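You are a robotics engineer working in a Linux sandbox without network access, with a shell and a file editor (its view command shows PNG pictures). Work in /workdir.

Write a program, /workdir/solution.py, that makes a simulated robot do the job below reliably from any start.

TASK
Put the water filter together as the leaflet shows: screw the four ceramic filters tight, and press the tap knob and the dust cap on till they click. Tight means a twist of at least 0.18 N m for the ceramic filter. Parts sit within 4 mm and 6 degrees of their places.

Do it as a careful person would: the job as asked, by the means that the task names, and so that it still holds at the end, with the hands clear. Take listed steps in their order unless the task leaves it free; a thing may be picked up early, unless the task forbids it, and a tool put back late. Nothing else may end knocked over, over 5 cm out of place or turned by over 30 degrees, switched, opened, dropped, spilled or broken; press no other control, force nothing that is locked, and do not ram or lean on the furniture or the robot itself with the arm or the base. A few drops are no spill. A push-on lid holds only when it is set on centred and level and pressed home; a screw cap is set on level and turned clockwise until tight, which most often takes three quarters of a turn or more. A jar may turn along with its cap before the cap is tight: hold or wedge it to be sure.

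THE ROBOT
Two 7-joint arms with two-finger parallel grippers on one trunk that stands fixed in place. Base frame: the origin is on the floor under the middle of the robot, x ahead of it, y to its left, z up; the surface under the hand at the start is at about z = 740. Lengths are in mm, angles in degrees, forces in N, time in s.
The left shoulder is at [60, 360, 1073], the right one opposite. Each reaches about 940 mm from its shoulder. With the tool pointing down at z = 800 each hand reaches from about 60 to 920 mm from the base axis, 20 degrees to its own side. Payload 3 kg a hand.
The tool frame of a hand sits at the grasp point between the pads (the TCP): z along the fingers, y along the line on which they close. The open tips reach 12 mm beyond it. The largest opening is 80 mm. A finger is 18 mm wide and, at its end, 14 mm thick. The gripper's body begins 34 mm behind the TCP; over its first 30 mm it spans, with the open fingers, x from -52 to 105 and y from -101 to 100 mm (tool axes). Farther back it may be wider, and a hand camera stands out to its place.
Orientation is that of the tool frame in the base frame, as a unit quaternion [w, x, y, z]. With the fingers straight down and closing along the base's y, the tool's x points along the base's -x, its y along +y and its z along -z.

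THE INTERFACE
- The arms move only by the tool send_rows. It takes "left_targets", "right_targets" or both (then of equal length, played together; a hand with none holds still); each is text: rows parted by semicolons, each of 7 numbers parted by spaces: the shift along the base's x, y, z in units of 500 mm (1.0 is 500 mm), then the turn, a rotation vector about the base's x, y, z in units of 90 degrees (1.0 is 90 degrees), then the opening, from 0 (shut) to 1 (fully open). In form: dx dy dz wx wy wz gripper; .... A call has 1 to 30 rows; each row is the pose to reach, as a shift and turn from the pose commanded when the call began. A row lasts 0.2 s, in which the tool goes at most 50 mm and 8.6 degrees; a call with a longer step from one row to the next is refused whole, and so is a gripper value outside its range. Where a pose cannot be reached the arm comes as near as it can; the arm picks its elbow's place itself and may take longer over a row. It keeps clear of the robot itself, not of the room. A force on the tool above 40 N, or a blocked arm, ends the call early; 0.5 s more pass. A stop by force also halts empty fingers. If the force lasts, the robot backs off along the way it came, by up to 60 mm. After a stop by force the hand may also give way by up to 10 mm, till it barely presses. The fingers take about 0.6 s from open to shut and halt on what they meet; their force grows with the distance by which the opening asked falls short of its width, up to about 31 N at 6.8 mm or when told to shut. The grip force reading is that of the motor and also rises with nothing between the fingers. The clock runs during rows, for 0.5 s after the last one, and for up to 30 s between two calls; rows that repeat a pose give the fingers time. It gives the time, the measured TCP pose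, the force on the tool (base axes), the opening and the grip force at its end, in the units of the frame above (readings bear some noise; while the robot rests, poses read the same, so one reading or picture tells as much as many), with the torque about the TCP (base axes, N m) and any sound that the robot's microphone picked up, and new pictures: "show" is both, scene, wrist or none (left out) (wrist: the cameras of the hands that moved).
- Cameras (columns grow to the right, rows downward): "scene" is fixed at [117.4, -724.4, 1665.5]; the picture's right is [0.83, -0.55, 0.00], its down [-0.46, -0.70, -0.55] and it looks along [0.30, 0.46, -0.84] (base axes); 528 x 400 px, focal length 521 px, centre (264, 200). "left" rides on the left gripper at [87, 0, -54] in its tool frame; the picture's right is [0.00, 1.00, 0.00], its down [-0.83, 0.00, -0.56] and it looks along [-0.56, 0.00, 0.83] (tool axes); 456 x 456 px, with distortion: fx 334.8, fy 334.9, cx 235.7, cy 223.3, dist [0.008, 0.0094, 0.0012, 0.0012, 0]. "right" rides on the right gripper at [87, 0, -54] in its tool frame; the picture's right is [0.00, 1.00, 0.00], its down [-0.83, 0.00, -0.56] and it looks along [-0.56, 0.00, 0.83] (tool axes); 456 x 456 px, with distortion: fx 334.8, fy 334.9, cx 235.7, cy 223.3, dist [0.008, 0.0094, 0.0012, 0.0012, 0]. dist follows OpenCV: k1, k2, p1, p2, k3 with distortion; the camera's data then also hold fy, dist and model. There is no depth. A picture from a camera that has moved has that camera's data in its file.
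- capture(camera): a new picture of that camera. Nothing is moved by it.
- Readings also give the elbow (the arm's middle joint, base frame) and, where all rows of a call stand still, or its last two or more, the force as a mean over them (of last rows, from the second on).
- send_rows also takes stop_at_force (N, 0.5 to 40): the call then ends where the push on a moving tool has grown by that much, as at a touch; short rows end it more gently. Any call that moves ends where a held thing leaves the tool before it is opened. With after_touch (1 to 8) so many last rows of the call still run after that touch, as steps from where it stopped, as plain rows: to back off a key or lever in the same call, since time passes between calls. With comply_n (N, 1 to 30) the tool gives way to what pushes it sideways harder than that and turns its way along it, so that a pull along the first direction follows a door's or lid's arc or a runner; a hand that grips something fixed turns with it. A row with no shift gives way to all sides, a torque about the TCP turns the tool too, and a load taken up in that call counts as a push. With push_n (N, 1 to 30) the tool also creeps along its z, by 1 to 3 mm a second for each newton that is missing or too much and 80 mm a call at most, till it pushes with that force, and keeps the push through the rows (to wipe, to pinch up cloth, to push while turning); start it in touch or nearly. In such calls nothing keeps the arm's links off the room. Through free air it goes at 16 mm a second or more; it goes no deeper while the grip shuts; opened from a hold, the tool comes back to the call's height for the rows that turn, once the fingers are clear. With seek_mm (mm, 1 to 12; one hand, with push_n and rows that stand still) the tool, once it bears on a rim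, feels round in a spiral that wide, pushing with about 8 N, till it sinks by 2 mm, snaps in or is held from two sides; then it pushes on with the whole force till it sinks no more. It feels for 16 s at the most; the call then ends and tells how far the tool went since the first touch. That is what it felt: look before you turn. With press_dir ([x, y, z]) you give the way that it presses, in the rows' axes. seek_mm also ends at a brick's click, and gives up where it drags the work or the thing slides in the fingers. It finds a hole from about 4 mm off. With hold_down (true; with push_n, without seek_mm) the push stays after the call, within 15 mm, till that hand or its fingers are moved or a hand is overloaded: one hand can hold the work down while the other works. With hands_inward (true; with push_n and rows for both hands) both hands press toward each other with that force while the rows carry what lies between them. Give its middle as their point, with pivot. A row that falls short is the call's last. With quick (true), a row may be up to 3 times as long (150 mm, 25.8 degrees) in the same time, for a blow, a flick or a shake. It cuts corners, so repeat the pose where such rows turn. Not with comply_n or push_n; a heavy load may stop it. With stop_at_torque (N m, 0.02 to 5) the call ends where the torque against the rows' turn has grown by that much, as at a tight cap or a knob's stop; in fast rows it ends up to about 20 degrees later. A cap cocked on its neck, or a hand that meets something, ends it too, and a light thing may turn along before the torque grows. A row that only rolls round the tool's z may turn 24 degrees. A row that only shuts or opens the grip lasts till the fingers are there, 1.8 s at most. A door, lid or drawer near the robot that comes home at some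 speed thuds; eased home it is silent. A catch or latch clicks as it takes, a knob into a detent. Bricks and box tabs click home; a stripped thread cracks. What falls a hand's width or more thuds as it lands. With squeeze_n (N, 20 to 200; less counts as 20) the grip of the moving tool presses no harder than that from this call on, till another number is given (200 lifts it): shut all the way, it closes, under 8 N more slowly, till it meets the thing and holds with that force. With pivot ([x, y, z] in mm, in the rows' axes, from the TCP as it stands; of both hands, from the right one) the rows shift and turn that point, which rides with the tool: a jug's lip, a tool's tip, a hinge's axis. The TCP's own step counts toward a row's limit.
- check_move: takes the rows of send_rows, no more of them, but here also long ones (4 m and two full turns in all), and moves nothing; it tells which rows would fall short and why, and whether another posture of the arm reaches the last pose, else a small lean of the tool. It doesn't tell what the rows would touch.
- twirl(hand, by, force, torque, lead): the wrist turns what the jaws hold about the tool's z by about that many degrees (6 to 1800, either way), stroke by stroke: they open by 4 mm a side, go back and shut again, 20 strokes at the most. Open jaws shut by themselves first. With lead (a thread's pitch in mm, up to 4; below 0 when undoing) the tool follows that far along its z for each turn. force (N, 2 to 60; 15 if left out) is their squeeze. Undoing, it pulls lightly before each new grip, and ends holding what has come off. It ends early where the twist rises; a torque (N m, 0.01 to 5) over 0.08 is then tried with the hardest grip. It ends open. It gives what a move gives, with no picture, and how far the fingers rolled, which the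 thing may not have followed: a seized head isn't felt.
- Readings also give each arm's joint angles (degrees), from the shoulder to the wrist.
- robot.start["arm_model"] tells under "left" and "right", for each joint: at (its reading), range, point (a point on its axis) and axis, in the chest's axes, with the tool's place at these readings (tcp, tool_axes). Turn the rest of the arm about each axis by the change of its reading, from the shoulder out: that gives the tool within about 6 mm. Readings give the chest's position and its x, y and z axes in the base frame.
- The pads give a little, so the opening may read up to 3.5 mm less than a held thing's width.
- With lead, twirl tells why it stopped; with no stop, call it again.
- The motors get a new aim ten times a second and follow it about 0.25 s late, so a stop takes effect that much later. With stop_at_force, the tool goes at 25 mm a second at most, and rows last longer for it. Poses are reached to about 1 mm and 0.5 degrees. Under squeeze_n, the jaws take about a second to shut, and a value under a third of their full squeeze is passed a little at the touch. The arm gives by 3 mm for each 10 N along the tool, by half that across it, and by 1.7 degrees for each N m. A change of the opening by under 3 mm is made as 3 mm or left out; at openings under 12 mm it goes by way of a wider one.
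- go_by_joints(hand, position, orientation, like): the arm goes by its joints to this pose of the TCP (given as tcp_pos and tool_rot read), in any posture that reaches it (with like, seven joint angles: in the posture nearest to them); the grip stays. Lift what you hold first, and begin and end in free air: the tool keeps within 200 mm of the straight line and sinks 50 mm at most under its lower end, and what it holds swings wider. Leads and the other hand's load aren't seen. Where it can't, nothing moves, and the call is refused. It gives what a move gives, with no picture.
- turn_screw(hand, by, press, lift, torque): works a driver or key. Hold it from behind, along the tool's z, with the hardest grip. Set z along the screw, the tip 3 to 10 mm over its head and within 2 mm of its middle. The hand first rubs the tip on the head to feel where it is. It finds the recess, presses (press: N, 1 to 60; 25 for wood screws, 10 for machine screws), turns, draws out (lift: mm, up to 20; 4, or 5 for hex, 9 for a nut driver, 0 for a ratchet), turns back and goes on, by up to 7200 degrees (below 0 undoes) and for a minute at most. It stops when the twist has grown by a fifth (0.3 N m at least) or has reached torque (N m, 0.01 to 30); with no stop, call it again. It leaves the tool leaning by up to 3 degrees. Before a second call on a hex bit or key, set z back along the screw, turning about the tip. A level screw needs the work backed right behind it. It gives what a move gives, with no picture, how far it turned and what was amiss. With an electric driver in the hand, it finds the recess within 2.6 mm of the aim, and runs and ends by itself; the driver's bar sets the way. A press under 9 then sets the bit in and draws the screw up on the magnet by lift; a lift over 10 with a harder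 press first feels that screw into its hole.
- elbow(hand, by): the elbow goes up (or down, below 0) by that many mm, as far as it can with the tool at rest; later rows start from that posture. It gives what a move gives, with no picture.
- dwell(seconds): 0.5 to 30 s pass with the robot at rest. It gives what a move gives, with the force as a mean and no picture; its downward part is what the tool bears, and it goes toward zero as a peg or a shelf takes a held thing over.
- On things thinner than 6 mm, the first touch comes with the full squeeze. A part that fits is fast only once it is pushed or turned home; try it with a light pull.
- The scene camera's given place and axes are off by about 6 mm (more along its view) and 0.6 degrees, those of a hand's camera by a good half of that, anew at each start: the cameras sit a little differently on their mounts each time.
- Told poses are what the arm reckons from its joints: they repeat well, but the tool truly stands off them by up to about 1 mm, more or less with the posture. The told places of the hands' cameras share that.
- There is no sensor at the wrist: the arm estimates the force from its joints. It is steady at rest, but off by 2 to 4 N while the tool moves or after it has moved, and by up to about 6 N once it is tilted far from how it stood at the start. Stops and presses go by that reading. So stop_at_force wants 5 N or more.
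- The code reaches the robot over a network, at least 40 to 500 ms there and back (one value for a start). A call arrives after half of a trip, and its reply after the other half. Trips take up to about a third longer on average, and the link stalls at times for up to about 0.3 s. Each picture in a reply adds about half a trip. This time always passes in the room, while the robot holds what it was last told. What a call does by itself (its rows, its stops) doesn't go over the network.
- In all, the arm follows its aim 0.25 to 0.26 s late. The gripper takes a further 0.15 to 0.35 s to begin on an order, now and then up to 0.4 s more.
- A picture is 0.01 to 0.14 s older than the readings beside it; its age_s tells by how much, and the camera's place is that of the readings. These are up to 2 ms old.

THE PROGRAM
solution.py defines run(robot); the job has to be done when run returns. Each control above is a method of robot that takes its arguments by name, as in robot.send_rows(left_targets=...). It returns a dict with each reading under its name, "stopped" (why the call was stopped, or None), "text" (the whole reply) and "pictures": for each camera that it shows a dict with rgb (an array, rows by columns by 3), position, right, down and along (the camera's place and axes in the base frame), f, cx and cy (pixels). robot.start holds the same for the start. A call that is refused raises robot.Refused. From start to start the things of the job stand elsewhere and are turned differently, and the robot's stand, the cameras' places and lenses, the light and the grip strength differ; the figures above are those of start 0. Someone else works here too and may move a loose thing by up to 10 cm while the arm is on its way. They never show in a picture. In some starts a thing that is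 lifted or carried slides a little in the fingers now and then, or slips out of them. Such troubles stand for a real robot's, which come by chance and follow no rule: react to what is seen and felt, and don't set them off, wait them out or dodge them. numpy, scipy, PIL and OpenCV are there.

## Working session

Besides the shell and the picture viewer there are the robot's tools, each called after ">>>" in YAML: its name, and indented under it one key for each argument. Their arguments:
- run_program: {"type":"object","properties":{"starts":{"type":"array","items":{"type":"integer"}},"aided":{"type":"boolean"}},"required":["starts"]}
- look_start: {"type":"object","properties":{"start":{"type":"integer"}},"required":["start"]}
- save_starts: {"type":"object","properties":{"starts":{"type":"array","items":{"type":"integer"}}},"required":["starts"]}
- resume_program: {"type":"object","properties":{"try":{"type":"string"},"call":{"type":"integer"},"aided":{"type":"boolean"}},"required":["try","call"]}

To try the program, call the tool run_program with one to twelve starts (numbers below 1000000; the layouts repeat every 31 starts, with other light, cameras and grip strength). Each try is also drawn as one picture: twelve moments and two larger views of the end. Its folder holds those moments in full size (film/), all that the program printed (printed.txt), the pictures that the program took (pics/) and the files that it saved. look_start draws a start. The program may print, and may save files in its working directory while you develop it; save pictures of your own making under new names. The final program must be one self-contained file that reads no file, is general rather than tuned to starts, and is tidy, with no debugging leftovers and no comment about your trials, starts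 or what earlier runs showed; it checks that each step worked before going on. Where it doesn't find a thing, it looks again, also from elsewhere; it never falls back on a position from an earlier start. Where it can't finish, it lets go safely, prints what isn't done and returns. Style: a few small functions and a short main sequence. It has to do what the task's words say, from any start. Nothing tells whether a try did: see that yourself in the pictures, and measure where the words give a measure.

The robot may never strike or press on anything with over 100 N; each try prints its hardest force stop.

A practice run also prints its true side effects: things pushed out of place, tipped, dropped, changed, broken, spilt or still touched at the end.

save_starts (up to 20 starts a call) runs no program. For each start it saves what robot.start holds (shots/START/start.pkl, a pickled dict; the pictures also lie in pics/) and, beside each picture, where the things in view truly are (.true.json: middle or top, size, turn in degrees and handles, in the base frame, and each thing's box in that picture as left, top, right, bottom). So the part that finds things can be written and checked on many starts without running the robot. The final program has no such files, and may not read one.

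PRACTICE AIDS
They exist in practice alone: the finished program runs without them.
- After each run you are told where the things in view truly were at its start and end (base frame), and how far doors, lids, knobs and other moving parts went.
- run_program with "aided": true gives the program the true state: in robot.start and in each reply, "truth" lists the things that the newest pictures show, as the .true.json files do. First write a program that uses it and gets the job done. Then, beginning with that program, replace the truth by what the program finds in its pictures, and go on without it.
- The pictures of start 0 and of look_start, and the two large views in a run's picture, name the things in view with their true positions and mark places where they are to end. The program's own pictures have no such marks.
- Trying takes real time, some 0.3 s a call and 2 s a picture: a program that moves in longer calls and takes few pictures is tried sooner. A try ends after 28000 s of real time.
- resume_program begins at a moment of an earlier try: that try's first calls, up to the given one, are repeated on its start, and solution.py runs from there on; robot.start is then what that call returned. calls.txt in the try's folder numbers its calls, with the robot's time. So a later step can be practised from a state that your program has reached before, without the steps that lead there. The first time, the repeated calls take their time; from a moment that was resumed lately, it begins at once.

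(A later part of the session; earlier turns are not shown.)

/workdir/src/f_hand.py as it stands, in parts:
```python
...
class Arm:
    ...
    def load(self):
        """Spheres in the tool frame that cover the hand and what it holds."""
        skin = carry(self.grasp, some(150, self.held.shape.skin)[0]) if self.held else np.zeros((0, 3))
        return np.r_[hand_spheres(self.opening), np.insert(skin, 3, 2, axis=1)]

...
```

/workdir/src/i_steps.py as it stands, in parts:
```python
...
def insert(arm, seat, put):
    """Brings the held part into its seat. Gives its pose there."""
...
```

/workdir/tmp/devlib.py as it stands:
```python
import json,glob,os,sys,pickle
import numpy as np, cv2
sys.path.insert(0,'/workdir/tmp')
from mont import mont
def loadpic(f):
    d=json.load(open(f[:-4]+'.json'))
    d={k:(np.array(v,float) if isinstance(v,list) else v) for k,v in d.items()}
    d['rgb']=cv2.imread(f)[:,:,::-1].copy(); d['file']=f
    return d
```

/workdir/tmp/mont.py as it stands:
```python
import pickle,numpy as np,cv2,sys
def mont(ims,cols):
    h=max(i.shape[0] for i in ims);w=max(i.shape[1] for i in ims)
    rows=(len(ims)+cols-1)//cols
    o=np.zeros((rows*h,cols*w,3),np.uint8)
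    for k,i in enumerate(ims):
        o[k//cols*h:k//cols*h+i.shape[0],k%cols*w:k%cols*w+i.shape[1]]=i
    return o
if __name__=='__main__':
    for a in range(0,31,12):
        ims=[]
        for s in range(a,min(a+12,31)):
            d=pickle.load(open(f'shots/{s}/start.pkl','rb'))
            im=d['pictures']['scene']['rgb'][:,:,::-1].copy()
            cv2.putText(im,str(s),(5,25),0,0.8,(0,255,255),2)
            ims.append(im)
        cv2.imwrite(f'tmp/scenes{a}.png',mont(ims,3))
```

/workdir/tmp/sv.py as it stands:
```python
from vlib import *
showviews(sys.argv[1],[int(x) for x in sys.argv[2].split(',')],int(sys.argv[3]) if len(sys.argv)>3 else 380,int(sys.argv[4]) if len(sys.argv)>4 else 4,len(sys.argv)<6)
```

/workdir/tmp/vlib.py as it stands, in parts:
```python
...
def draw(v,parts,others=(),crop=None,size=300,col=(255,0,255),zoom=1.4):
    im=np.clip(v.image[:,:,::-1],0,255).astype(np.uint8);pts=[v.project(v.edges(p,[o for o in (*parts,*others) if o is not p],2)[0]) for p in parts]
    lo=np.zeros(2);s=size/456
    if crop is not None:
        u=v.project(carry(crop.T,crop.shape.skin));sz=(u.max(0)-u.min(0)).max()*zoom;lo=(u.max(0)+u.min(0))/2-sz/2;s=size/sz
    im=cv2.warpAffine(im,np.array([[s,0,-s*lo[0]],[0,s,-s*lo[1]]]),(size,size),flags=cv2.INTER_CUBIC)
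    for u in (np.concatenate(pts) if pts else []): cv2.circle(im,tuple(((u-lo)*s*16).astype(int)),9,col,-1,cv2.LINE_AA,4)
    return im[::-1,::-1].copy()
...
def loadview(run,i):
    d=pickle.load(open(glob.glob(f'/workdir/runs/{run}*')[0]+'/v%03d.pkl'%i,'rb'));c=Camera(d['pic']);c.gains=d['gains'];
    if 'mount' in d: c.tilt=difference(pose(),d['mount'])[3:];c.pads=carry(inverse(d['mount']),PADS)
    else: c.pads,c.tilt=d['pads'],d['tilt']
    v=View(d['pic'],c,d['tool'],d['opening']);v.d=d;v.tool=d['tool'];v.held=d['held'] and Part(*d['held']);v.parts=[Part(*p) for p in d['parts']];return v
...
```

```bash
cd /workdir && ls runs/023_start66; head -c 1500 runs/023_start66/calls.txt; echo; sed -n 1,40p tmp/t4.py; sed -n 1,200p tmp/mocktest.py
```

```text
calls.txt
film
film.png
log.txt
pics
printed.txt
solution.py
1 2.1 s go_by_joints
2 3.0 s go_by_joints
3 5.9 s go_by_joints
4 6.1 s check_move
5 10.4 s go_by_joints
6 10.6 s check_move
7 13.7 s go_by_joints
8 13.9 s check_move
9 16.4 s go_by_joints
10 18.4 s go_by_joints
11 19.8 s go_by_joints
12 20.0 s check_move
13 23.5 s go_by_joints
14 23.7 s check_move
15 27.5 s go_by_joints
16 27.7 s check_move
17 30.1 s go_by_joints
18 31.9 s go_by_joints
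19 33.5 s go_by_joints
20 33.7 s check_move
21 38.0 s go_by_joints
22 38.2 s check_move
23 41.3 s go_by_joints
24 41.5 s check_move
25 43.1 s go_by_joints
26 45.8 s go_by_joints
27 47.7 s go_by_joints
28 49.3 s go_by_joints
29 49.5 s check_move
30 53.8 s go_by_joints
31 54.0 s check_move
32 57.1 s go_by_joints
33 57.3 s check_move
34 59.8 s go_by_joints

from vlib import *
import time
np.set_printoptions(suppress=True,linewidth=170,precision=1)
def log(*a): pass
def layout(L):
    class R: start=pickle.load(open(f'/workdir/shots/{L}/start.pkl','rb'))
    T=[]
    for f in glob.glob(f'/workdir/shots/{L}/pics/*.true.json'):
        t=json.load(open(f));T+=t if isinstance(t,list) else t.get('things',t)
    P=truthparts(T);sc=Scene();tank=[p for p in P if p.kind=='tank'][0];sc.stack=[tank];sc.loose=[p for p in P if p is not tank];
    foot=tank.T[0,3]-60+180+45;n=np.array([-.866,0,.5]);sc.fixtures=[Block(pose([foot,-310,TABLE],np.c_[-Y,np.cross(n,-Y),n])@pose([0,140,-98]),[250,180,100])]
    sc.mat=Block(pose([tank.T[0,3]-60,tank.T[1,3],TABLE]),[180,460,9])
    for p in sc.loose:
        low=p.T[2,3]+p.shape.lowest(p.T[:3,:3]);p.T[2,3]+=(TABLE if sc.mat.distance(p.middle*[1,1,0]+Z*745)>0 else MAT)-low
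        if 15<p.tilt<60 and p.kind=='washer':
            d=p.middle-sc.mat.T[:3,3];out=X*np.sign(d[0]) if abs(abs(d[0])-180)<abs(abs(d[1])-460) else Y*np.sign(d[1])
            R_=turn(np.cross(Z,out),p.tilt);e=sc.mat.T[:3,3]+out*(180 if out[0] else 460);c=p.middle.copy();c+=out*((e-c)@out+4)
            p.T=resting('washer',R_,np.r_[c[:2],TABLE])
    arms=Arm(R,'right',sc),Arm(R,'left',sc);arms[0].other,arms[1].other=arms[1],arms[0]
    return sc,arms
if __name__=='__main__':
  for L in map(int,sys.argv[1:]):
    sc,arms=layout(L)
    for p in sc.loose:
        d=np.hypot(p.middle[0]-60,abs(p.middle[1])-360)
        if d<300:
            t0=time.time();out=[]
            for a in sorted(arms,key=lambda a:-a.sign*p.middle[1]):
                pl=pick_plans(a,p)
                out.append(pl and (round(float(pl[0].cost),1),int(angle((p.T@pl[0].grip)[:3,2],-Z)),pl[0].look,pl[0].q.round().astype(int).tolist()))
            print(L,p.kind,int(d),int(angle(p.axis,Z)),*out,'%.1fs'%(time.time()-t0))
import runpy,sys,os,glob,json,pickle,time,traceback
sys.path.insert(0,'/workdir/tmp')
from mock import *
import vlib,t4
def one(L):
    os.makedirs(f'/tmp/mk/{L}',exist_ok=True);os.chdir(f'/tmp/mk/{L}')
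    G={};exec(compile(open('/workdir/solution.py').read(),'solution.py','exec'),G)
    def survey(arms):
        sc=arms[0].scene;G['ARMS'][:]=arms;s=t4.layout(L)[0]
        sc.mat=G['Block'](s.mat.T,s.mat.half);sc.fixtures=[G['Block'](b.T,b.half) for b in s.fixtures];sc.stack=[G['Part'](p.kind,p.T) for p in s.stack];sc.loose=[G['Part'](p.kind,p.T) for p in s.loose]
        n=lambda k,P:sum(p.kind==k for p in P)
        G['SEATS'][:]=[seat for i,seat in enumerate(G['SEATS']) if n(seat.kind,G['SEATS'][:i+1])<=n(seat.kind,sc.loose) and (seat.base=='tank' or n(seat.base,sc.loose))]
        if len(G['SEATS'])<17: print('only',len(G['SEATS']))
    G['survey']=survey;G['Arm'].view=lambda s:None;G['refine']=lambda *a,**k:.8;G['grade']=lambda *a,**k:.8;G['hook']=lambda r:None
    G['screw']=G['press']=G['inspect']=lambda *a:True;G['Scene'].locate=lambda *a:True;G['Scene'].settle=lambda *a,**k:.8;G['Scene'].update=lambda *a:None;G['checkpoint']=lambda *a:None
    m=Mock(G,L);oldpick=G['take'];oldrel=G['release']
    def pick(plan): m.width[plan.arm.side]=plan.width-.2;oldpick(plan)
    def rel(arm): m.width[arm.side]=0;return oldrel(arm)
    old=G['Arm'].travel
    def travel(a,goal,q):
        try: old(a,goal,q)
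        except G['Trouble']:
            print('  noway',a.side,a.q.round(),a.tool[:3,3].round(),q.round(),goal[:3,3].round());pickle.dump((G['snapshot'](m),a.side,[(b.q,b.tool,b.opening) for b in G['ARMS']],goal,q),open('/tmp/mk/noway.pkl','wb'));raise
    G['Arm'].travel=travel
    G['take']=pick;G['release']=rel;t0=time.process_time()
    G['run'](m);print('layout',L,m.n,'calls','%.0f s'%(time.process_time()-t0),flush=True)
for L in sys.argv[1:]: one(int(L))
```

```bash
cd /workdir && cat tmp/vlib.py | head -40; grep -n -B6 -A3 "354.0, 92.0" runs/022_start69/log.txt | cut -c1-220 | head -30
```

```text
import sys;sys.path.insert(0,'/workdir/tmp')
from devlib import *
for _f in sorted(glob.glob('/workdir/src/[a-z]_*.py')): exec(compile(open(_f).read(),_f,'exec'))
NAMES={'steel filter tank':'tank','black cartridge':'black','beige cartridge':'beige','blue filter plate':'plate','red rubber washer':'washer','white filler cup':'cup','yellow felt plug':'plug','red tap knob':'knob','ceramic filter':'filter','black dust cap':'cap','clear upper tank':'clear','blue filter lid':'lid'}
NOM=pose([87,0,-53],np.array([[0,1,0],[-.827,0,-.562],[-.562,0,.827]]).T)
def truthpart(t):
    k=NAMES[t['name']];R=turn(Z,t['yaw'])@turn(X,t['tilt'] if t['tilt']>60 else 0);c=np.array(t['centre'])
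    if k=='tank': R=turn(Z,t['yaw']-90);c=c-17.5*R@X
    p=Part(k,pose(c-R@Z*SHAPES[k].height/2,R));p.tilt=t['tilt'];return p
def truthparts(T):
    P=[]
    for t in T[::-1]:
        p=truthpart(t)
        if not any(q.kind==p.kind and np.linalg.norm(q.middle-p.middle)<10 for q in P): P.append(p)
    return P
def loadsurvey(f):
    S=pickle.load(open(f,'rb'));cams={h:Camera(dict(rgb=cv2.imread(f[:-10]+f'pics/000_{h}.png')[:,:,::-1])) for h in('left','right')};V=[]
    for i,s in enumerate(S['shots']):
        v=View(s['pic'],cams[s['side']],s['tool'] if 'tool' in s else camera_pose(s['pic'])@inverse(NOM),s.get('opening',80));v.side=s['side'];v.tag=s.get('tag','survey' if i<12 else 'tank');V.append(v)
    return V,truthparts(S['truth']),cams
SURVEYS=sorted(glob.glob('/workdir/runs/*/survey.pkl'))
def draw(v,parts,others=(),crop=None,size=300,col=(255,0,255),zoom=1.4):
    im=np.clip(v.image[:,:,::-1],0,255).astype(np.uint8);pts=[v.project(v.edges(p,[o for o in (*parts,*others) if o is not p],2)[0]) for p in parts]
    lo=np.zeros(2);s=size/456
    if crop is not None:
        u=v.project(carry(crop.T,crop.shape.skin));sz=(u.max(0)-u.min(0)).max()*zoom;lo=(u.max(0)+u.min(0))/2-sz/2;s=size/sz
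    im=cv2.warpAffine(im,np.array([[s,0,-s*lo[0]],[0,s,-s*lo[1]]]),(size,size),flags=cv2.INTER_CUBIC)
    for u in (np.concatenate(pts) if pts else []): cv2.circle(im,tuple(((u-lo)*s*16).astype(int)),9,col,-1,cv2.LINE_AA,4)
    return im[::-1,::-1].copy()
from mont import mont
def loadview(run,i):
    d=pickle.load(open(glob.glob(f'/workdir/runs/{run}*')[0]+'/v%03d.pkl'%i,'rb'));c=Camera(d['pic']);c.gains=d['gains'];
    if 'mount' in d: c.tilt=difference(pose(),d['mount'])[3:];c.pads=carry(inverse(d['mount']),PADS)
    else: c.pads,c.tilt=d['pads'],d['tilt']
    v=View(d['pic'],c,d['tool'],d['opening']);v.d=d;v.tool=d['tool'];v.held=d['held'] and Part(*d['held']);v.parts=[Part(*p) for p in d['parts']];return v
def showviews(run,idx,size=380,cols=4,overlay=True,out='/workdir/tmp/a.png'):
    ims=[]
    for i in idx:
        v=loadview(run,i);ps=([v.held] if v.held else [])+[p for p in v.parts if np.linalg.norm(p.middle-v.eye)<320]
        im=draw(v,ps if overlay else [],size=size);cv2.putText(im,str(i),(size//2-15,16),0,.6,(0,255,255),2);ims.append(im)
```

```bash
cd /workdir && sed -n 205,275p runs/022_start69/log.txt | cut -c1-200 | grep -v stroke | cut -c1-190
```

```text
 207      truth-est [0.5 0.9 1. ] tilt 1 0
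 207 base plate 0.63 [-0.9  1.1 -0.5 -0.   0.  -2.2]
v107 207 grasp filter 0.72 [ 0.   0.3 -0.  -0.3  0.   0. ] opening 25.2
 207      truth-est [0.9 1.5 1.7] tilt 1 1
 208 base plate 0.49 [ 0.1 -0.3 -0.2 -0.  -0.  -0.6]
 208   call 434 send_rows {'stop_at_force': 10} | stopped in row 11 (right hand): the force on the tool changed by as much as was asked; the comm [] [0.3, 2.9, -0.1] [562.7  53.9 980.5]
 208 down [ 0.3  0.8  4.7 -0.  -0.1  0.4] -0.1
 208   call 454 send_rows {'push_n': 14, 'stop_at_torque': 0.26} | stopped in row 23 (right hand): the torque grew by the amount asked; the commanded pose is now  [] [-0.3, 2.7, 0.0] [563.8 
 208   call 470 send_rows {'push_n': 14, 'stop_at_torque': 0.26} | stopped in row 22 (right hand): the torque grew by the amount asked; the commanded pose is now  [] [1.4, 2.1, -1.0] [562.8 
 208   call 472 send_rows {'push_n': 14, 'stop_at_torque': 0.35} | stopped in row 3 (right hand): the torque grew by the amount asked; the commanded pose is now t [] [2.0, 1.2, 1.5] [563.1  
 208 == ('filter', 'plate', (-30, -30, 19)) call 477
 213 plan filter [ 574. -115.  768.] 23.23 8.61 right 116.0 [  52.   17.  -26.  150.  -12.  -10. -155.]
v108 215 look filter 0.69 0.75 [ 0.8  1.6 -3.3  0.4 -1.3  0.8]
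v109 215 look filter 0.66 0.69 [-0.   0.4  1.  -0.   0.1  0. ]
 215 gripped 37.2 37.6 [-0.3 -0.   0.1]
v110 216 grasp filter 0.51 [ 0.4 -0.1 -0.3  0.1  0.  -0.3] opening 37.2
 216      truth-est [0.5 0.7 0.9] tilt 91 90
 216 put 14.9 False [ 540. -195.  768.] [ 28.  26.  -5. 121. -16.  55. -25.]
 226 TROUBLE the right arm finds no free way
v111 229 grasp filter 0.57 [ 0.   0.1  0.1  0.   0.  -0.1] opening 37.2
 229      truth-est [0.6 0.4 0.2] tilt 91 90
 229 down [-0.2  0.4 -1.1  0.   0.  -0.2]
v112v113v114 232 == ('filter', 'plate', (-30, -30, 19)) call 511
 238 plan filter [ 519. -229.  768.] 6.33 4.15 right 64.0 [  15.   10.   -8.  143.   59.   34. -103.]
v115 239 look filter 0.68 0.68 [ 0.3  0.3 -0.9  0.1 -0.1 -0. ]
v116 239 look filter 0.64 0.66 [ 0.2  0.  -0.1  0.  -0.   0.2]
 239 gripped 36.0 37.4 [-0.4  0.  -0.5]
v117 239 grasp filter 0.47 [ 0.2 -0.   0.6 -0.  -0.  -0. ] opening 36.0
 239      truth-est [0.6 0.4 0.7] tilt 90 90
 240 put 1.95 False [ 520. -230.  749.] [ -8.  29.   5. 124.  58.  74.  26.]
v118 241 grasp filter 0.47 [-0.4  0.   0.2  0.   0.   0. ] opening 36.0
 241      truth-est [0.5 0.6 1. ] tilt 0 0
 241 down [-0.7 -0.3 -1.1  0.   0.   0.1]
 244 plan filter [ 520. -230.  789.] 1.63 1.02 right 0.0 [  2.   3.  13. 141.  -1.  36.  17.]
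v119 244 look filter 0.67 0.67 [-1.1 -0.4 -0.6 -0.  -0.  -0. ]
v120 245 look filter 0.66 0.63 [ 0.2  0.1 -0.1  0.  -0.   0. ]
 245 gripped 25.5 25.6 [ 0.4  0.  -0.3]
v121 245 grasp filter 0.44 [-0.5  0.1  0.2 -0.1 -0.3  0. ] opening 25.5
 245      truth-est [1.6 0.3 0.7] tilt 0 0
 245 put 0.53 True [559.  -7. 901.] [ 26.  11.  10. 105.  -2.  64.  -5.]
v122 247 grasp filter 0.68 [-0.2  0.3  0.1 -0.3 -0.  -0. ] opening 25.5
 247      truth-est [0.9 1.3 0.7] tilt 0 0
 247 base plate 0.61 [ 0.1  1.6 -0.1 -0.   0.  -0.7]
v123 247 grasp filter 0.72 [-0.  -0.1  0.  -0.   0.  -0. ] opening 25.5
 247      truth-est [0.7 1.2 1.3] tilt 0 0
 248 base plate 0.51 [ 0.1  0.   0.2 -0.   0.  -0.3]
 248   call 548 send_rows {'stop_at_force': 10} | stopped in row 11 (right hand): the force on the tool changed by as much as was asked; the comm [] [0.6, 1.4, 0.6] [559.   -4.9 981. ]
 248 down [ 0.4 -0.2  5.2  0.1  0.  -0.2] 0.6
 248   call 582 send_rows {'push_n': 14, 'stop_at_torque': 0.26} | stopped in row 20 (right hand): the torque grew by the amount asked; the commanded pose is now  [] [1.3, 3.3, -0.5] [560.4 
 248   call 584 send_rows {'push_n': 14, 'stop_at_torque': 0.35} | stopped in row 4 (right hand): the torque grew by the amount asked; the commanded pose is now t [] [0.4, 1.7, -1.3] [560.3 
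 248 == ('filter', 'plate', (30, -30, 19)) call 589
 250 TROUBLE no filter can be reached
v124v125v126 253 == ('filter', 'plate', (30, -30, 19)) call 600
 254 TROUBLE no filter can be reached
v127v128v129 257 == ('filter', 'plate', (30, -30, 19)) call 613
 258 TROUBLE no filter can be reached
v130v131v132v133v134v135v136v137v138v139v140v141v142 282 == ('filter', 'plate', (30, -30, 19)) call 644
 284 plan filter [688. -91. 768.] 19.6 4.54 right 72.0 [16. 56.  9. 63. -2. 79. 18.]
```

```bash
cd /workdir && cat > tmp/yaw.py <<'EOF'
import sys,glob,pickle,numpy as np
for a in sys.argv[1:]:
  for d in sorted(glob.glob(f'/workdir/runs/{a}*')):
    out=[];last=None
    for f in sorted(glob.glob(d+'/v*.pkl')):
        v=pickle.load(open(f,'rb'));T=v['truth'] or []
        t=[x for x in T if x['name']=='steel filter tank'];p=[x for x in T if x['name']=='blue filter plate' and x['centre'][2]>890 and x['centre'][2]<906]
        if t and p:
            n=sum(k=='filter' for k,_ in v['snap']['stack'])
            e=(n,round(float((p[0]['yaw']-t[0]['yaw']+45)%90-45)),round(float(t[0]['yaw'])),*np.round(p[0]['centre'][:2]).astype(int).tolist())
            if e!=last: out.append(f[-7:-4]+':%d|%+d|%d|%d,%d'%e);last=e
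    print(d[-11:],*out)
EOF
python3 tmp/yaw.py 022 019 020 021; grep -h "base tank" runs/022_start64/log.txt | tail -8; python3 tmp/sv.py 022_start64 147,148,149,150 400 4
```

```text
022_start62
022_start64 050:0|+0|-90|591,-11 069:0|+0|-90|590,-11 087:0|+0|-90|589,-11 094:0|+0|-90|590,-11 105:1|-4|-90|590,-8 114:2|-4|-91|588,-6 123:2|-3|-91|589,-8 130:3|-5|-96|590,-13 147:4|-3|-94|593,-12
022_start66
022_start67 055:0|+0|-93|495,22 076:0|-1|-93|495,23 083:0|+0|-93|496,23 094:1|-3|-95|494,28 109:2|-5|-96|492,27 118:3|-3|-98|492,27
022_start68 055:0|+0|-90|490,70 069:0|+0|-90|490,69 100:0|+0|-90|491,69 107:0|+0|-90|492,69 114:0|-1|-91|493,71 131:0|+0|-91|495,72 148:1|-6|-91|494,72 167:2|-8|-92|492,72 180:3|-9|-92|495,72
022_start69 056:0|+0|-90|592,20 070:0|-1|-90|593,20 077:0|-1|-90|593,21 084:0|-1|-90|592,21 095:1|-2|-91|592,22 108:2|-3|-91|592,24 124:3|-3|-92|592,25 156:4|-3|-91|594,25
019_start32 000:0|+0|-91|542,71 009:1|-1|-90|541,74 020:2|-4|-91|539,74 031:3|-2|-92|539,75 046:4|+3|-94|540,74 053:4|+2|-94|540,75
020_start32
021_start36
v147v148 260 base tank 0.0 [ 2.1 -1.5 -0.4  0.  -0.  -0.2]
v149v150 262 base tank 0.0 [ 1.6 -1.9 -0.   0.  -0.  -0.3]
v151v152 264 base tank 0.0 [ 1.4 -2.4  0.   0.  -0.  -0.7]
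v153v154 265 base tank 0.0 [ 1.6 -1.9  0.1  0.  -0.  -0.7]
v155v156 267 base tank 0.0 [ 1.6 -2.   0.2  0.  -0.  -0.6]
v157v158 269 base tank 0.0 [ 2.3 -1.5 -0.2  0.  -0.  -0.3]
v159v160 271 base tank 0.0 [ 1.7 -1.4 -0.1  0.   0.  -0.1]
v161v162 272 base tank 0.0 [ 1.5 -1.7  0.3  0.  -0.  -0.6]
```

View /workdir/tmp/a.png

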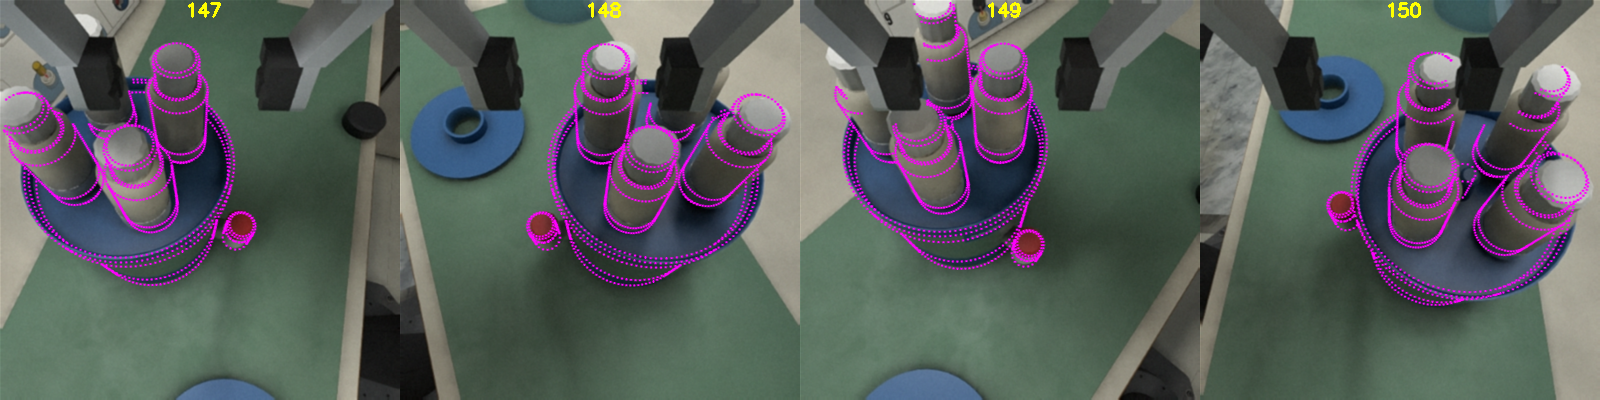

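```bash
cd /workdir && sed -n 196,292p runs/022_start68/log.txt | grep -v "truth-est" | sed 's/the commanded pose.*\[\] //; s/stopped in row//; s/(right hand)://; s/(left hand)://' | cut -c1-150
```

```text
 217 base plate 0.65 [-0.3 -0.  -0.4  0.   0.  -0.2]
 217   call 379 send_rows {'stop_at_force': 10} |  12  the force on the tool changed by as much as was asked; the comma [] [-1.5, -0.6, 2.2] [520.5  9
 217 down [0.3 0.1 5.  0.3 0.2 0. ] 2.2
 217 stroke 4.93 [520.3  98.2 985.2] 25.4 [ 19.   3.  10. 129.  -0.  48.  81.]
 217 stroke 4.88 [520.2  98.6 981.9] 25.4 [ 105.   91. -105.  122.   83.  103.  109.]
 217 stroke 4.83 [520.5  99.7 982.8] 25.4 [ 103.   98. -108.  122.   87.  109.  109.]
 217 stroke 4.77 [520.8 100.7 982.5] 25.1 [ 103.   98. -108.  122.   87.  109.  109.]
 217 stroke 4.72 [520.4 100.2 983. ] 25.4 [ 102.   98. -108.  122.   87.  109.  109.]
 217 stroke 4.66 [520.7 100.4 982.6] 25.1 [ 102.   98. -108.  122.   88.  109.  109.]
 217 stroke 4.61 [520.5 100.9 982.7] 25.4 [ 102.   98. -108.  122.   88.  110.  109.]
 217 stroke 4.55 [520.8  98.5 982.3] 25.1 [ 104.   92. -106.  122.   84.  105.  109.]
 217 stroke 4.5 [520.4  99.8 982.8] 25.4 [ 102.   98. -108.  122.   88.  110.  109.]
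 217 stroke 4.44 [520.4 100.4 982. ] 25.1 [ 102.   98. -108.  122.   88.  110.  109.]
 217 stroke 4.39 [520.3 100.7 983. ] 25.1 [ 102.   98. -108.  122.   88.  110.  109.]
 217 stroke 4.33 [520.2  99.3 982.1] 25.4 [ 102.   98. -108.  122.   88.  110.  109.]
 217 stroke 4.27 [520.7  99.9 982.6] 25.1 [ 102.   98. -108.  122.   88.  110.  109.]
 217 stroke 4.22 [520.4 101.  982.1] 25.4 [ 102.   98. -108.  122.   88.  110.  109.]
 218 stroke 4.16 [520.6  98.6 981.7] 25.1 [ 104.   92. -106.  122.   84.  105.  109.]
 218 stroke 4.11 [520.2  99.7 982. ] 25.4 [ 102.   98. -108.  122.   88.  110.  109.]
 218 stroke 4.06 [520.6 100.8 982.5] 25.1 [ 102.   98. -108.  122.   88.  110.  109.]
 218 stroke 4.0 [520.3  98.3 982.4] 25.4 [ 104.   92. -106.  122.   84.  105.  109.]
 218 stroke 3.95 [520.   99.7 982. ] 25.4 [ 102.   98. -108.  122.   88.  110.  109.]
 218 stroke 3.89 [520.6  99.9 981.6] 25.1 [ 102.   98. -108.  122.   88.  110.  109.]
 218 stroke 3.84 [520.9 101.2 981.7] 25.4 [ 102.   98. -108.  122.   88.  110.  109.]
 218 stroke 3.78 [520.1  98.2 981.1] 25.1 [ 103.   94. -106.  122.   86.  106.  109.]
 218 stroke 3.73 [520.4  98.8 981.7] 25.4 [ 102.   98. -108.  122.   88.  110.  109.]
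 218 stroke 3.67 [520.5 100.1 982.1] 25.1 [ 102.   98. -108.  122.   88.  111.  109.]
v100v101 219 inspect filter 0.69 [ 1.   0.4  3.1 -0.4 -0.2  0. ]
 219 TROUBLE the filter does not sit as it should
v102v103v104 222 base plate 0.7 [ 1.4  0.4 -1.5 -0.   0.  -0. ]
 225 == ('filter', 'plate', (30, 30, 19)) call 566
 226 plan filter [521. 100. 946.] 5.57 0.68 left 0.0 [ 28.  -3.   2. 122.   0.  61. -23.]
v105 227 look filter 0.81 0.87 [ 0.4 -0.1 -0.  -0.  -0.2 -0. ]
v106 227 look filter 0.71 0.75 [-0.1 -0.1 -0.3  0.1 -0.   0. ]
 227 gripped 25.1 25.6 [-0.2  0.  -1.1]
 227 stroke 5.2 [521.7  98.2 983.9] 25.4 [ 24.   3.   6. 128.  -0.  49.  95.]
 227 stroke 5.14 [520.8  99.1 980.5] 25.1 [ 102.   97. -108.  122.   87.  109.  109.]
 228 stroke 5.09 [520.5 100.5 981.8] 25.4 [ 102.   98. -108.  122.   87.  110.  109.]
 228 stroke 5.03 [520.9 100.8 981.6] 25.1 [ 102.   98. -108.  122.   87.  110.  109.]
 228 stroke 4.98 [520.9 102.2 981.2] 25.4 [ 102.   98. -108.  122.   88.  110.  109.]
 228 stroke 4.92 [520.8  99.3 982.2] 25.4 [ 102.   98. -108.  122.   87.  110.  109.]
 228 stroke 4.86 [520.2 100.7 981.8] 25.1 [ 102.   98. -108.  122.   88.  110.  109.]
 228 stroke 4.81 [521.  101.  981.4] 25.4 [ 102.   98. -108.  122.   88.  111.  109.]
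 228 stroke 4.75 [520.6  99.5 982.1] 25.1 [ 102.   98. -108.  122.   88.  110.  109.]
 228 stroke 4.7 [520.7 100.7 981.1] 25.4 [ 102.   98. -108.  122.   88.  110.  109.]
 228 stroke 4.64 [521.1 101.5 980.5] 25.1 [ 102.   98. -108.  122.   88.  110.  109.]
 228 stroke 4.59 [520.4  98.2 981.2] 25.4 [ 103.   92. -106.  122.   84.  106.  109.]
 228 stroke 4.54 [520.3  99.6 982.9] 25.4 [ 102.   98. -109.  122.   88.  111.  109.]
 228 stroke 4.48 [520.8 101.  981. ] 25.4 [ 102.   98. -108.  122.   88.  111.  109.]
 228 stroke 4.43 [520.7  98.9 980. ] 25.4 [ 104.   92. -106.  122.   84.  105.  109.]
 228 stroke 4.37 [520.6  99.4 980.4] 25.1 [ 102.   98. -108.  122.   88.  111.  109.]
 228 stroke 4.32 [520.4 101.2 981.2] 25.4 [ 102.   98. -108.  122.   88.  111.  109.]
 228 stroke 4.26 [520.5 100.2 983. ] 25.1 [ 101.   98. -109.  122.   88.  111.  109.]
 228 stroke 4.21 [520.8 101.7 981.1] 25.4 [ 101.   98. -108.  122.   88.  111.  109.]
 228 stroke 4.15 [520.7  98.4 980.5] 25.4 [ 103.   93. -106.  122.   85.  107.  109.]
 228 stroke 4.1 [520.5 100.2 980.3] 25.4 [ 101.   98. -108.  122.   88.  111.  109.]
 228 stroke 4.05 [520.6 100.8 980. ] 25.4 [ 102.   98. -108.  122.   88.  111.  109.]
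 228 stroke 3.99 [520.4  99.3 979.3] 25.4 [ 101.   98. -108.  122.   88.  111.  109.]
 228 stroke 3.94 [521.  101.3 980. ] 25.4 [ 101.   98. -108.  122.   88.  111.  109.]
v107v108 228 inspect filter 0.77 [   1.4   -0.4    4.2   -0.2    0.  -164.9]
 228 TROUBLE the filter does not sit as it should
v109v110v111 232 base plate 0.69 [ 1.2  0.1  0.6  0.   0.  -0.4]
 233 == ('filter', 'plate', (30, 30, 19)) call 764
 234 plan filter [523.  99. 945.] 4.7 0.59 left 0.0 [ 23.  -3.   6. 122.   0.  61.  45.]
v112 235 look filter 0.7 0.76 [-0.1 -0.2 -0.3  0.2  0.1  0. ]
v113 235 look filter 0.74 0.82 [ 0.1 -0.1 -0.1 -0.  -0.  -0. ]
 235 gripped 25.4 25.6 [0.4 0.  0.2]
 235 stroke 3.53 [522.9  98.5 982. ] 25.1 [ 104.   91. -105.  121.   83.  104.  109.]
 235 stroke 3.48 [522.9  99.5 979.9] 25.4 [ 102.   98. -108.  122.   88.  110.  109.]
 235 stroke 3.42 [522.8 101.6 979.2] 25.1 [ 102.   98. -108.  122.   88.  110.  109.]
 235 stroke 3.36 [524.1  98.2 980.1] 25.4 [ 103.   92. -106.  121.   84.  105.  109.]
 235 stroke 3.31 [523.1 100.  979.6] 25.4 [ 102.   98. -108.  122.   88.  110.  109.]
 235 stroke 3.26 [522.9 101.2 979.3] 25.4 [ 102.   98. -108.  122.   88.  110.  109.]
 235 stroke 3.2 [522.7  98.8 979.7] 25.4 [ 103.   92. -106.  122.   84.  105.  109.]
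 235 stroke 3.15 [523.2  99.3 980.5] 25.1 [ 102.   98. -108.  121.   88.  110.  109.]
 235 stroke 3.09 [523.  101.2 979. ] 25.4 [ 102.   98. -108.  122.   88.  110.  109.]
 235 stroke 3.04 [523.3  98.3 978.8] 25.1 [ 103.   93. -106.  121.   84.  105.  109.]
 235 stroke 2.98 [523.6  99.9 979.4] 25.4 [ 101.   98. -108.  121.   88.  110.  109.]
 235 stroke 2.93 [523.  101.3 979.9] 25.1 [ 101.   98. -108.  122.   88.  110.  109.]
 235 stroke 2.87 [523.5  98.8 979.8] 25.4 [ 103.   92. -106.  121.   84.  105.  109.]
 235 stroke 2.82 [523.  100.  979.1] 25.4 [ 101.   98. -108.  122.   88.  110.  109.]
 235   call 875 send_rows {'push_n': 14, 'stop_at_torque': 0.26} |  2  the torque grew by the amount asked; [0.0, 0.4, 1.7] [523.3 101.3 979.6]
 235 stroke 2.76 [523.3 101.3 979.6] 25.4 [ 101.   98. -108.  122.   88.  110.  109.]
 235 stroke 2.61 [523.8  99.5 982.1] 25.1 [ 102.   96. -108.  121.   87.  110.   91.]
 235   call 888 send_rows {'push_n': 14, 'stop_at_torque': 0.26} |  2  the torque grew by the amount asked; [0.2, 0.0, 1.3] [522.9 100.3 979.7]
 235 stroke 2.55 [522.9 100.3 979.7] 25.1 [ 102.   98. -108.  122.   88.  110.  109.]
 235 stroke 2.4 [523.9 101.8 981.6] 25.4 [ 102.   96. -108.  122.   87.  109.   91.]
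 235 stroke 2.34 [522.2  99.3 978.4] 25.4 [ 102.   98. -108.  122.   88.  110.  109.]
 235 stroke 2.29 [523.9 101.  979.4] 25.1 [ 102.   98. -108.  122.   88.  110.  109.]
 236 stroke 2.23 [523.3 101.1 978.6] 25.4 [ 102.   98. -108.  122.   88.  110.  109.]
 236 stroke 2.18 [523.5  99.  978.4] 25.1 [ 104.   91. -105.  122.   84.  104.  109.]
 236 stroke 2.12 [523.  100.1 979.1] 25.4 [ 102.   98. -108.  122.   88.  110.  109.]
 236 stroke 2.07 [523.4 101.5 978.8] 25.1 [ 102.   98. -108.  122.   89.  110.  109.]
v114v115 236 inspect filter 0.74 [   1.7    0.4    2.2    0.     0.  -164.5]
 236 TROUBLE the filter does not sit as it should
v116v117v118 238 base plate 0.7 [ 0.9  1.7 -1.2  0.   0.  -1.7]
v119v120v121v122v123v124v125v126v127v128 247 base plate 0.65 [ 0.1  0.   0.2  0.  -0.   0.1]
```

```bash
cd /workdir && sed -n 470,540p runs/022_start68/log.txt | grep -v stroke | sed 's/the commanded pose.*\[\] //; s/stopped in row//; s/(right hand)://; s/(left hand)://; s/the force on the tool changed by as much as was asked; the comma*//' | cut -c1-150 | awk '!/call .* send_rows ..stop_at_force.: 10/' | head -48; sed -n 50,62p runs/022_start68/log.txt | cut -c1-170
```

```text
 324      truth-est [-0.5  0.4 -0.8] tilt 90 90
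 324 put 5.37 False [520. 250. 749.] [  5.  53.   0.  82.  18. 115.  13.]
v187 326 grasp filter 0.53 [-0.4  0.1  0.6  0.   0.2  0.1] opening 35.6
 326      truth-est [-1.2  0.7 -1.4] tilt 0 0
 326   call 1515 send_rows {'stop_at_force': 8} |  13   [] [-3.8, -1.4, 0.4] [527.8 251.7 791.3]
 326 down [ 0.3  0.   1.4 -0.1  0.2  0.1]
 326 plan filter [520. 250. 789.] 1.92 1.16 left 0.0 [  9.   2.   4. 142.  -0.  36. -31.]
v188 327 look filter 0.8 0.8 [-0.3 -0.1 -0.1  0.  -0.  -0. ]
v189 327 look filter 0.74 0.71 [ 0.1  0.2  0.4  0.  -0.  -0. ]
 327 gripped 25.4 25.6 [ 0.2 -0.   0.2]
v190 327 grasp filter 0.79 [ 0.   0.4 -0.  -0.2  0.   0. ] opening 25.4
 327      truth-est [-0.8 -0.2  0. ] tilt 0 0
 327 put 0.26 True [519.  40. 901.] [ 30.   3.   5. 116.  -0.  61. -28.]
 328   REFUSED go_by_joints [8.0, -10.0, 6.0, 135.0, 1.0, 55.0, -33.0] -> [5.0, -13.0, 8.0, 133.0, 2.0, 60.0, -33.0] [519.0, 252.0, 1069.0] the filter
 328 TROUBLE the filter slipped
v191v192v193 334 == ('filter', 'plate', (30, -30, 19)) call 1538
 335 plan filter [541. 259. 789.] 1.55 0.91 left 0.0 [  9.   5.   3. 139.  -0.  36. -21.]
v194 335 look filter 0.78 0.78 [ 0.  -0.3 -0.1 -0.  -0.   0. ]
v195 336 look filter 0.76 0.71 [ 0.  -0.   0.2  0.  -0.   0. ]
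 336 gripped 25.1 25.6 [0.2 0.  0.7]
v196 336 grasp filter 0.78 [ 0.2  0.4 -0.2 -0.2  0.1  0. ] opening 25.1
 336      truth-est [-0.6 -0.  -0.3] tilt 0 0
 336 put 0.33 True [519.  40. 901.] [ 32.   2.   3. 116.   0.  61. -46.]
v197 337 grasp filter 0.74 [ 0.  -0.1  0.   0.   0.  -0. ] opening 25.1
 337      truth-est [-0.4  0.  -0.5] tilt 0 0
 337 base plate 0.37 [ 5.   0.3 -0.1 -0.  -0.   5.4]
v198 337 grasp filter 0.74 [ 0.1 -0.1 -0.   0.1  0.1 -0. ] opening 25.1
 337      truth-est [-0.9  0.4  0.4] tilt 0 0
 339 base plate 0.52 [-0.7  0.3  0.5 -0.  -0.  -0. ]
 339 down [ 0.4  0.2 12.8 -0.3  0.2 -0.1] -0.8
 339 down [ 0.1 -0.1 12.8  0.   0.  -0.1] -0.1
 339 down [ 2.1  0.2 12.8 -0.  -0.2  0.4] 0.9
 339 down [ 1.1  0.8 12.9  0.1 -0.1 -0.1] 0.9
 339 down [-0.5  1.4 12.7  0.2  0.2 -0.1] 1.4
 339 down [-1.2 -0.  12.8 -0.2  0.1  0.1] 1.0
 339 down [-0.4 -1.3 12.8  0.2 -0.1  0.2] 0.3
 339 down [ 1.  -0.6 13.   0.2 -0.1  0.2] 0.3
 339 down [ 3.5 -0.8 12.9 -0.2  0.1 -0.3] 1.3
 339 down [ 2.6  2.2 12.9  0.2 -0.1  0.2] -0.1
 339 down [ 1.6  2.6 13.  -0.2 -0.2 -0.2] 0.5
 339 down [-1.1  2.6 12.9  0.1  0.3  0.3] 0.6
 339 down [-2.4  0.2 12.8 -0.2 -0.2 -0.2] 0.5
 339 down [-3.1 -0.7 13.  -0.1  0.1  0.1] -1.0
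 339 down [-1.7 -2.9 12.9 -0.1  0.1  0.1] -0.7
 339 down [ 1.2 -3.7 13.  -0.2 -0.4 -0.4] -1.1
 339 down [ 2.  -1.8 12.9  0.   0.2  0.1] -0.8
 339 TROUBLE the filter does not go into its seat
v199 340 grasp filter 0.62 [ 0.9 -0.3 -0.1  0.1  0.5 -0. ] opening 25.1
v34v35 108 inspect beige 0.63 [-1.   0.2  0.   0.  -0.  -0. ]
 108 == ('black', 'tank', (0, -32, 50)) call 122
 110 plan black [ 299. -109.  789.] 4.25 3.18 right 12.0 [ 36.  -8.  12. 153.   1.  47.  -5.]
v36 111 look black 0.76 0.76 [ 0.8 -0.8 -0.1  0.  -0.  -0. ]
v37 111 look black 0.75 0.72 [ 0.1 -0.1  0.1 -0.  -0.  -0. ]
 111 gripped 17.5 18 [-0.2 -0.   0.5]
 111   REFUSED send_rows [37.0, -4.0, 10.0, 158.0, -1.0, 38.0, -4.0] -> 0 0 the black slipped
 111 TROUBLE the black slipped
v38v39v40 120 == ('black', 'tank', (0, -32, 50)) call 140
 123 plan black [ 300. -110.  789.] 2.22 1.23 left 0.0 [ 44.  11.  18. 131.  -5.  38. -48.]
v41 125 look black 0.65 0.65 [ 1.1 -1.7  0.1 -0.   0.   0. ]
v42 126 look black 0.64 0.63 [ 0.1 -0.   0.4 -0.  -0.  -0. ]
 126 gripped 17.5 18 [ 0.2  0.  -0.2]
```

```bash
cd /workdir && python3 tmp/sv.py 022_start68 189,190,192,193,195,196,197,198 380 4
```

```text
(no output)
```

View /workdir/tmp/a.png

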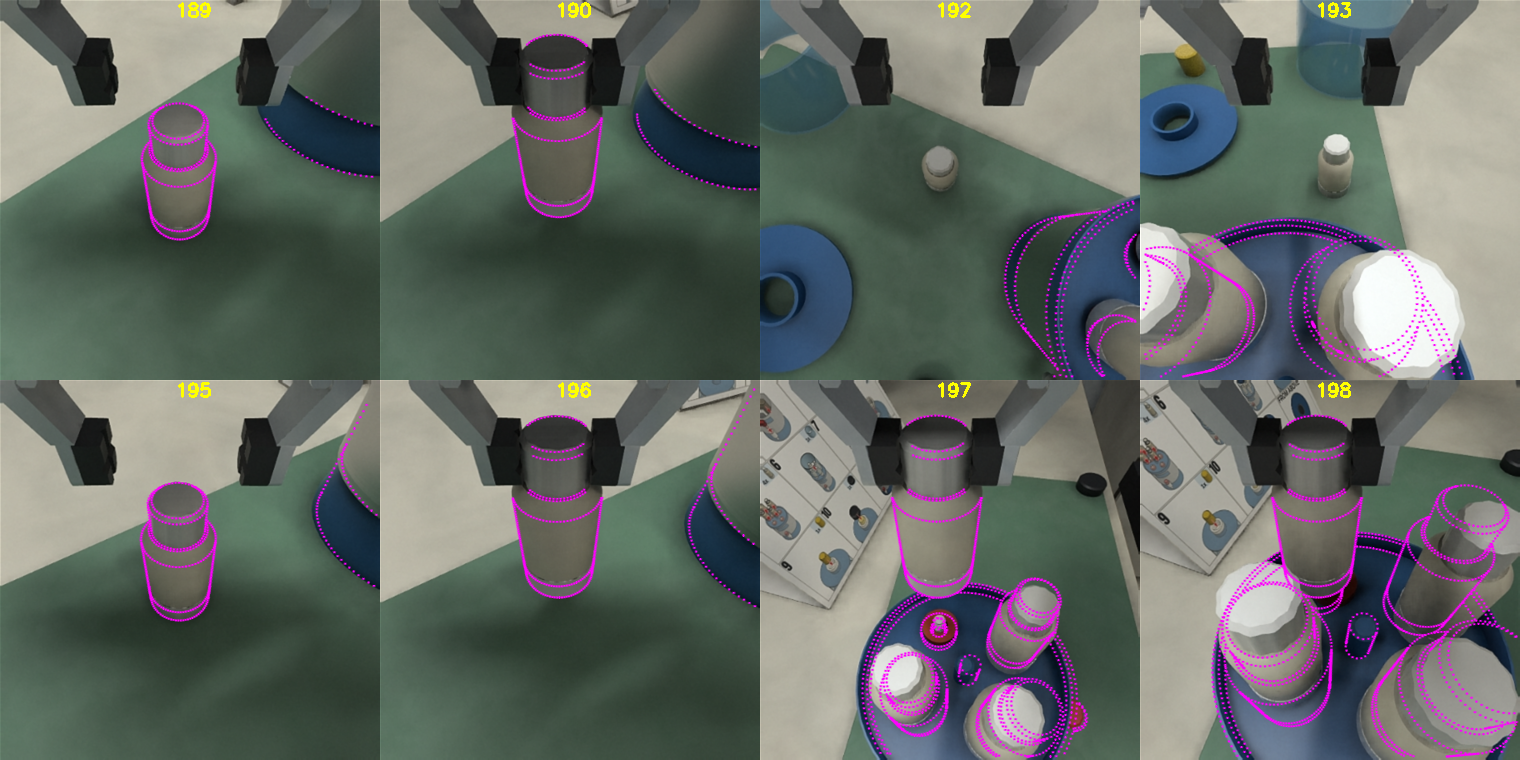

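```bash
cd /workdir && f(){ sed -n $2p runs/$1/log.txt | grep -v "truth-est" | sed 's/the commanded pose.*\[\] //; s/stopped in row//; s/(right hand)://; s/(left hand)://; s/the force on the tool changed by as much as was asked; the comma*//' | cut -c1-140; echo; }; f 022_start64 97,103; f 022_start64 118,122; f 022_start64 262,266;  f 022_start64 319,326; f 022_start67 59,66; f 022_start69 7,22
```

```text
 140 == ('washer', 'plate', (-30, 30, 11)) call 201
 141 plan washer [ 694. -454.  753.] 1.98 1.46 right 0.0 [ -6.  33.  -3. 107.   2.  41. -25.]
v59 142 look washer 0.82 0.82 [-0.6  0.2 -0.1 -0.  -0.   0. ]
v60 143 look washer 0.39 0.04 [-0.  0. -0.  0. -0.  0.]
 143 TROUBLE the washer is not where it was
v61v62v63 147 == ('washer', 'plate', (-30, 30, 11)) call 217
 154 plan washer [ 527. -352.  753.] 2.36 1.71 right 0.0 [ 14.  11. -12. 144.   5.  26. -55.]

 158 == ('washer', 'plate', (-30, -30, 11)) call 240
 160 plan washer [ 527. -352.  753.] 2.03 1.61 right 0.0 [  0.  10.   1. 144.  -0.  26. -35.]
v71 160 look washer 0.01 0.01 [ 0.2 -0.   0.   0.   0.  -0. ]
 160 TROUBLE the washer is not where it was
v72v73v74 167 == ('washer', 'plate', (-30, -30, 11)) call 256

 234 down [ 0.3 -0.7  6.5 -0.3 -0.3  0.2] 1.4
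 234 stroke 5.94 [556.1 -34.4 984.7] 25.1 [ 41.  20.  -3. 105.   0.  55.  90.]
 234 stroke 5.89 [555.3 -35.3 982. ] 25.1 [100.  82. -98.  99.  80.  97. 109.]
 234 stroke 5.83 [555.4 -33.8 982.2] 25.3 [  98.   92. -105.   99.   89.  106.  109.]
 234 stroke 5.78 [555.8 -33.9 982.2] 25.1 [  98.   89. -104.   99.   86.  104.  109.]

 250 put 0.43 True [616. -39. 901.] [23. 17.  8. 97. -2. 66. -9.]
v137 250 grasp filter 0.8 [ 0.1  0.1  0.  -0.1  0.1  0. ] opening 25.2
 251 base plate 0.19 [ 1.4 -4.  -0.8  0.  -0.  -0.1]
 251 TROUBLE the plate is not where it was
v138 252 grasp filter 0.58 [ 0.  0.  0. -0. -0.  0.] opening 25.2

 119 plan plate [628. 208. 761.] 1.04 0.62 left 0.0 [ 12.  24.   3. 119.  -2.  37. -12.]
v41v42 120 base tank 0.62 [-0.1  0.3  0.4 -0.  -0.  -0.1]
v43 121 look plate 0.37 0.37 [-0.6  0.3 -0.1 -0.   0.  -0.6]
v44 124 look plate 0.31 0.26 [-0.2  0.1  0.1 -0.  -0.  -0.1]
 124 TROUBLE the plate is not where it was
v45v46v47 128 == ('plate', 'tank', (0, 0, 133)) call 156
 131 plan plate [628. 208. 767.] 1.79 0.85 left 0.0 [ 20.  27.  -5. 112.   5.  46. -33.]
v48v49 132 base tank 0.6 [-0.  -0.2 -0.3 -0.  -0.  -0. ]

  96 plan knob [ 379. -460.  753.] 12.65 6.46 right 64.0 [ -3.  13.  -8. 139.  -7.  55. -36.]
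v20  98 look knob 0.63 0.63 [ 0.8 -0.6 -0.  -0.   0.   0.9]
v21  98 look knob 0.61 0.58 [ 0.1  0.2 -0.8 -0.   0.  -0.3]
  98   call 60 send_rows {'stop_at_force': 10} |  8   [] [0.8, 2.3, 1.3] [ 394.5 -454.5  760.7]
  98 TROUBLE the hand did not get to the knob
v22v23v24 104 == ('knob', 'tank', (98, 0, 64)) call 70
 106 plan knob [ 380. -460.  753.] 13.87 7.22 right 64.0 [  4.  13. -14. 139.  -6.  55. -38.]
v25 108 look knob 0.63 0.63 [ 0.1  0.1  0.1 -0.   0.  -0.3]
v26 108 look knob 0.62 0.58 [ 0.2  0.1 -0.9  0.  -0.   0.6]
 108   call 76 send_rows {'stop_at_force': 10} |  8   [] [2.4, 2.2, 1.2] [ 394.9 -453.7  760.9]
 108 TROUBLE the hand did not get to the knob
v27v28v29 113 == ('knob', 'tank', (98, 0, 64)) call 87
 115 plan knob [ 379. -460.  753.] 13.78 10.68 right 90.0 [ 13.   9. -28. 157.  30.  26. 107.]
v30 117 look knob 0.74 0.74 [ 0.8  0.8 -0.3  0.  -0.  -1.6]
v31 117 look knob 0.76 0.74 [-0.3 -0.1 -0.5  0.  -0.  -0.1]
 117 gripped 24.8 25.6 [-0.4 -0.   0.6]
```

```bash
cd /workdir && python3 - <<'EOF'
import sys;sys.path.insert(0,'/workdir/tmp')
from vlib import *
ims=[]
for r,i in (('022_start64',60),('022_start64',70),('022_start64',71),('022_start64',137),('022_start67',43),('022_start67',44),('022_start69',20),('022_start69',21)):
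    v=loadview(r,i);ps=([v.held] if v.held else [])+[p for p in v.parts if np.linalg.norm(p.middle-v.eye)<320]
    im=draw(v,ps,size=380);cv2.putText(im,r[-2:]+':'+str(i),(160,16),0,.6,(0,255,255),2);ims.append(im)
    print(r,i,[(t['name'][-6:],t['centre'].round().tolist(),t['tilt']) for t in v.d['truth'] if t['name'][-4:] in ('sher','late','knob')][:5])
cv2.imwrite('/workdir/tmp/a.png',np.vstack([np.hstack(ims[:4]),np.hstack(ims[4:])]))
EOF
sed -n 4p runs/022_start64/log.txt | cut -c1-900
```

```text
  98 [('tank', 590, -10, 819), ('plate', 654, 165, 770), ('lid', 443, 201, 763), ('clear', 675, 424, 796), ('filter', 619, -351, 768), ('filter', 469, -460, 768), ('filter', 378, -324, 766), ('filter', 468, -148, 768), ('black', 380, -38, 789), ('beige', 583, -505, 780), ('cap', 355, -241, 759), ('cup', 481, 461, 760), ('plug', 394, 493, 758), ('knob', 561, -401, 762), ('washer', 526, -352, 753), ('washer', 694, -454, 753), ('washer', 377, -469, 752), ('washer', 375, -95, 753)]Traceback (most recent call last):
  File "<stdin>", line 7, in <module>
AttributeError: 'list' object has no attribute 'round'. Did you mean: 'count'?
```

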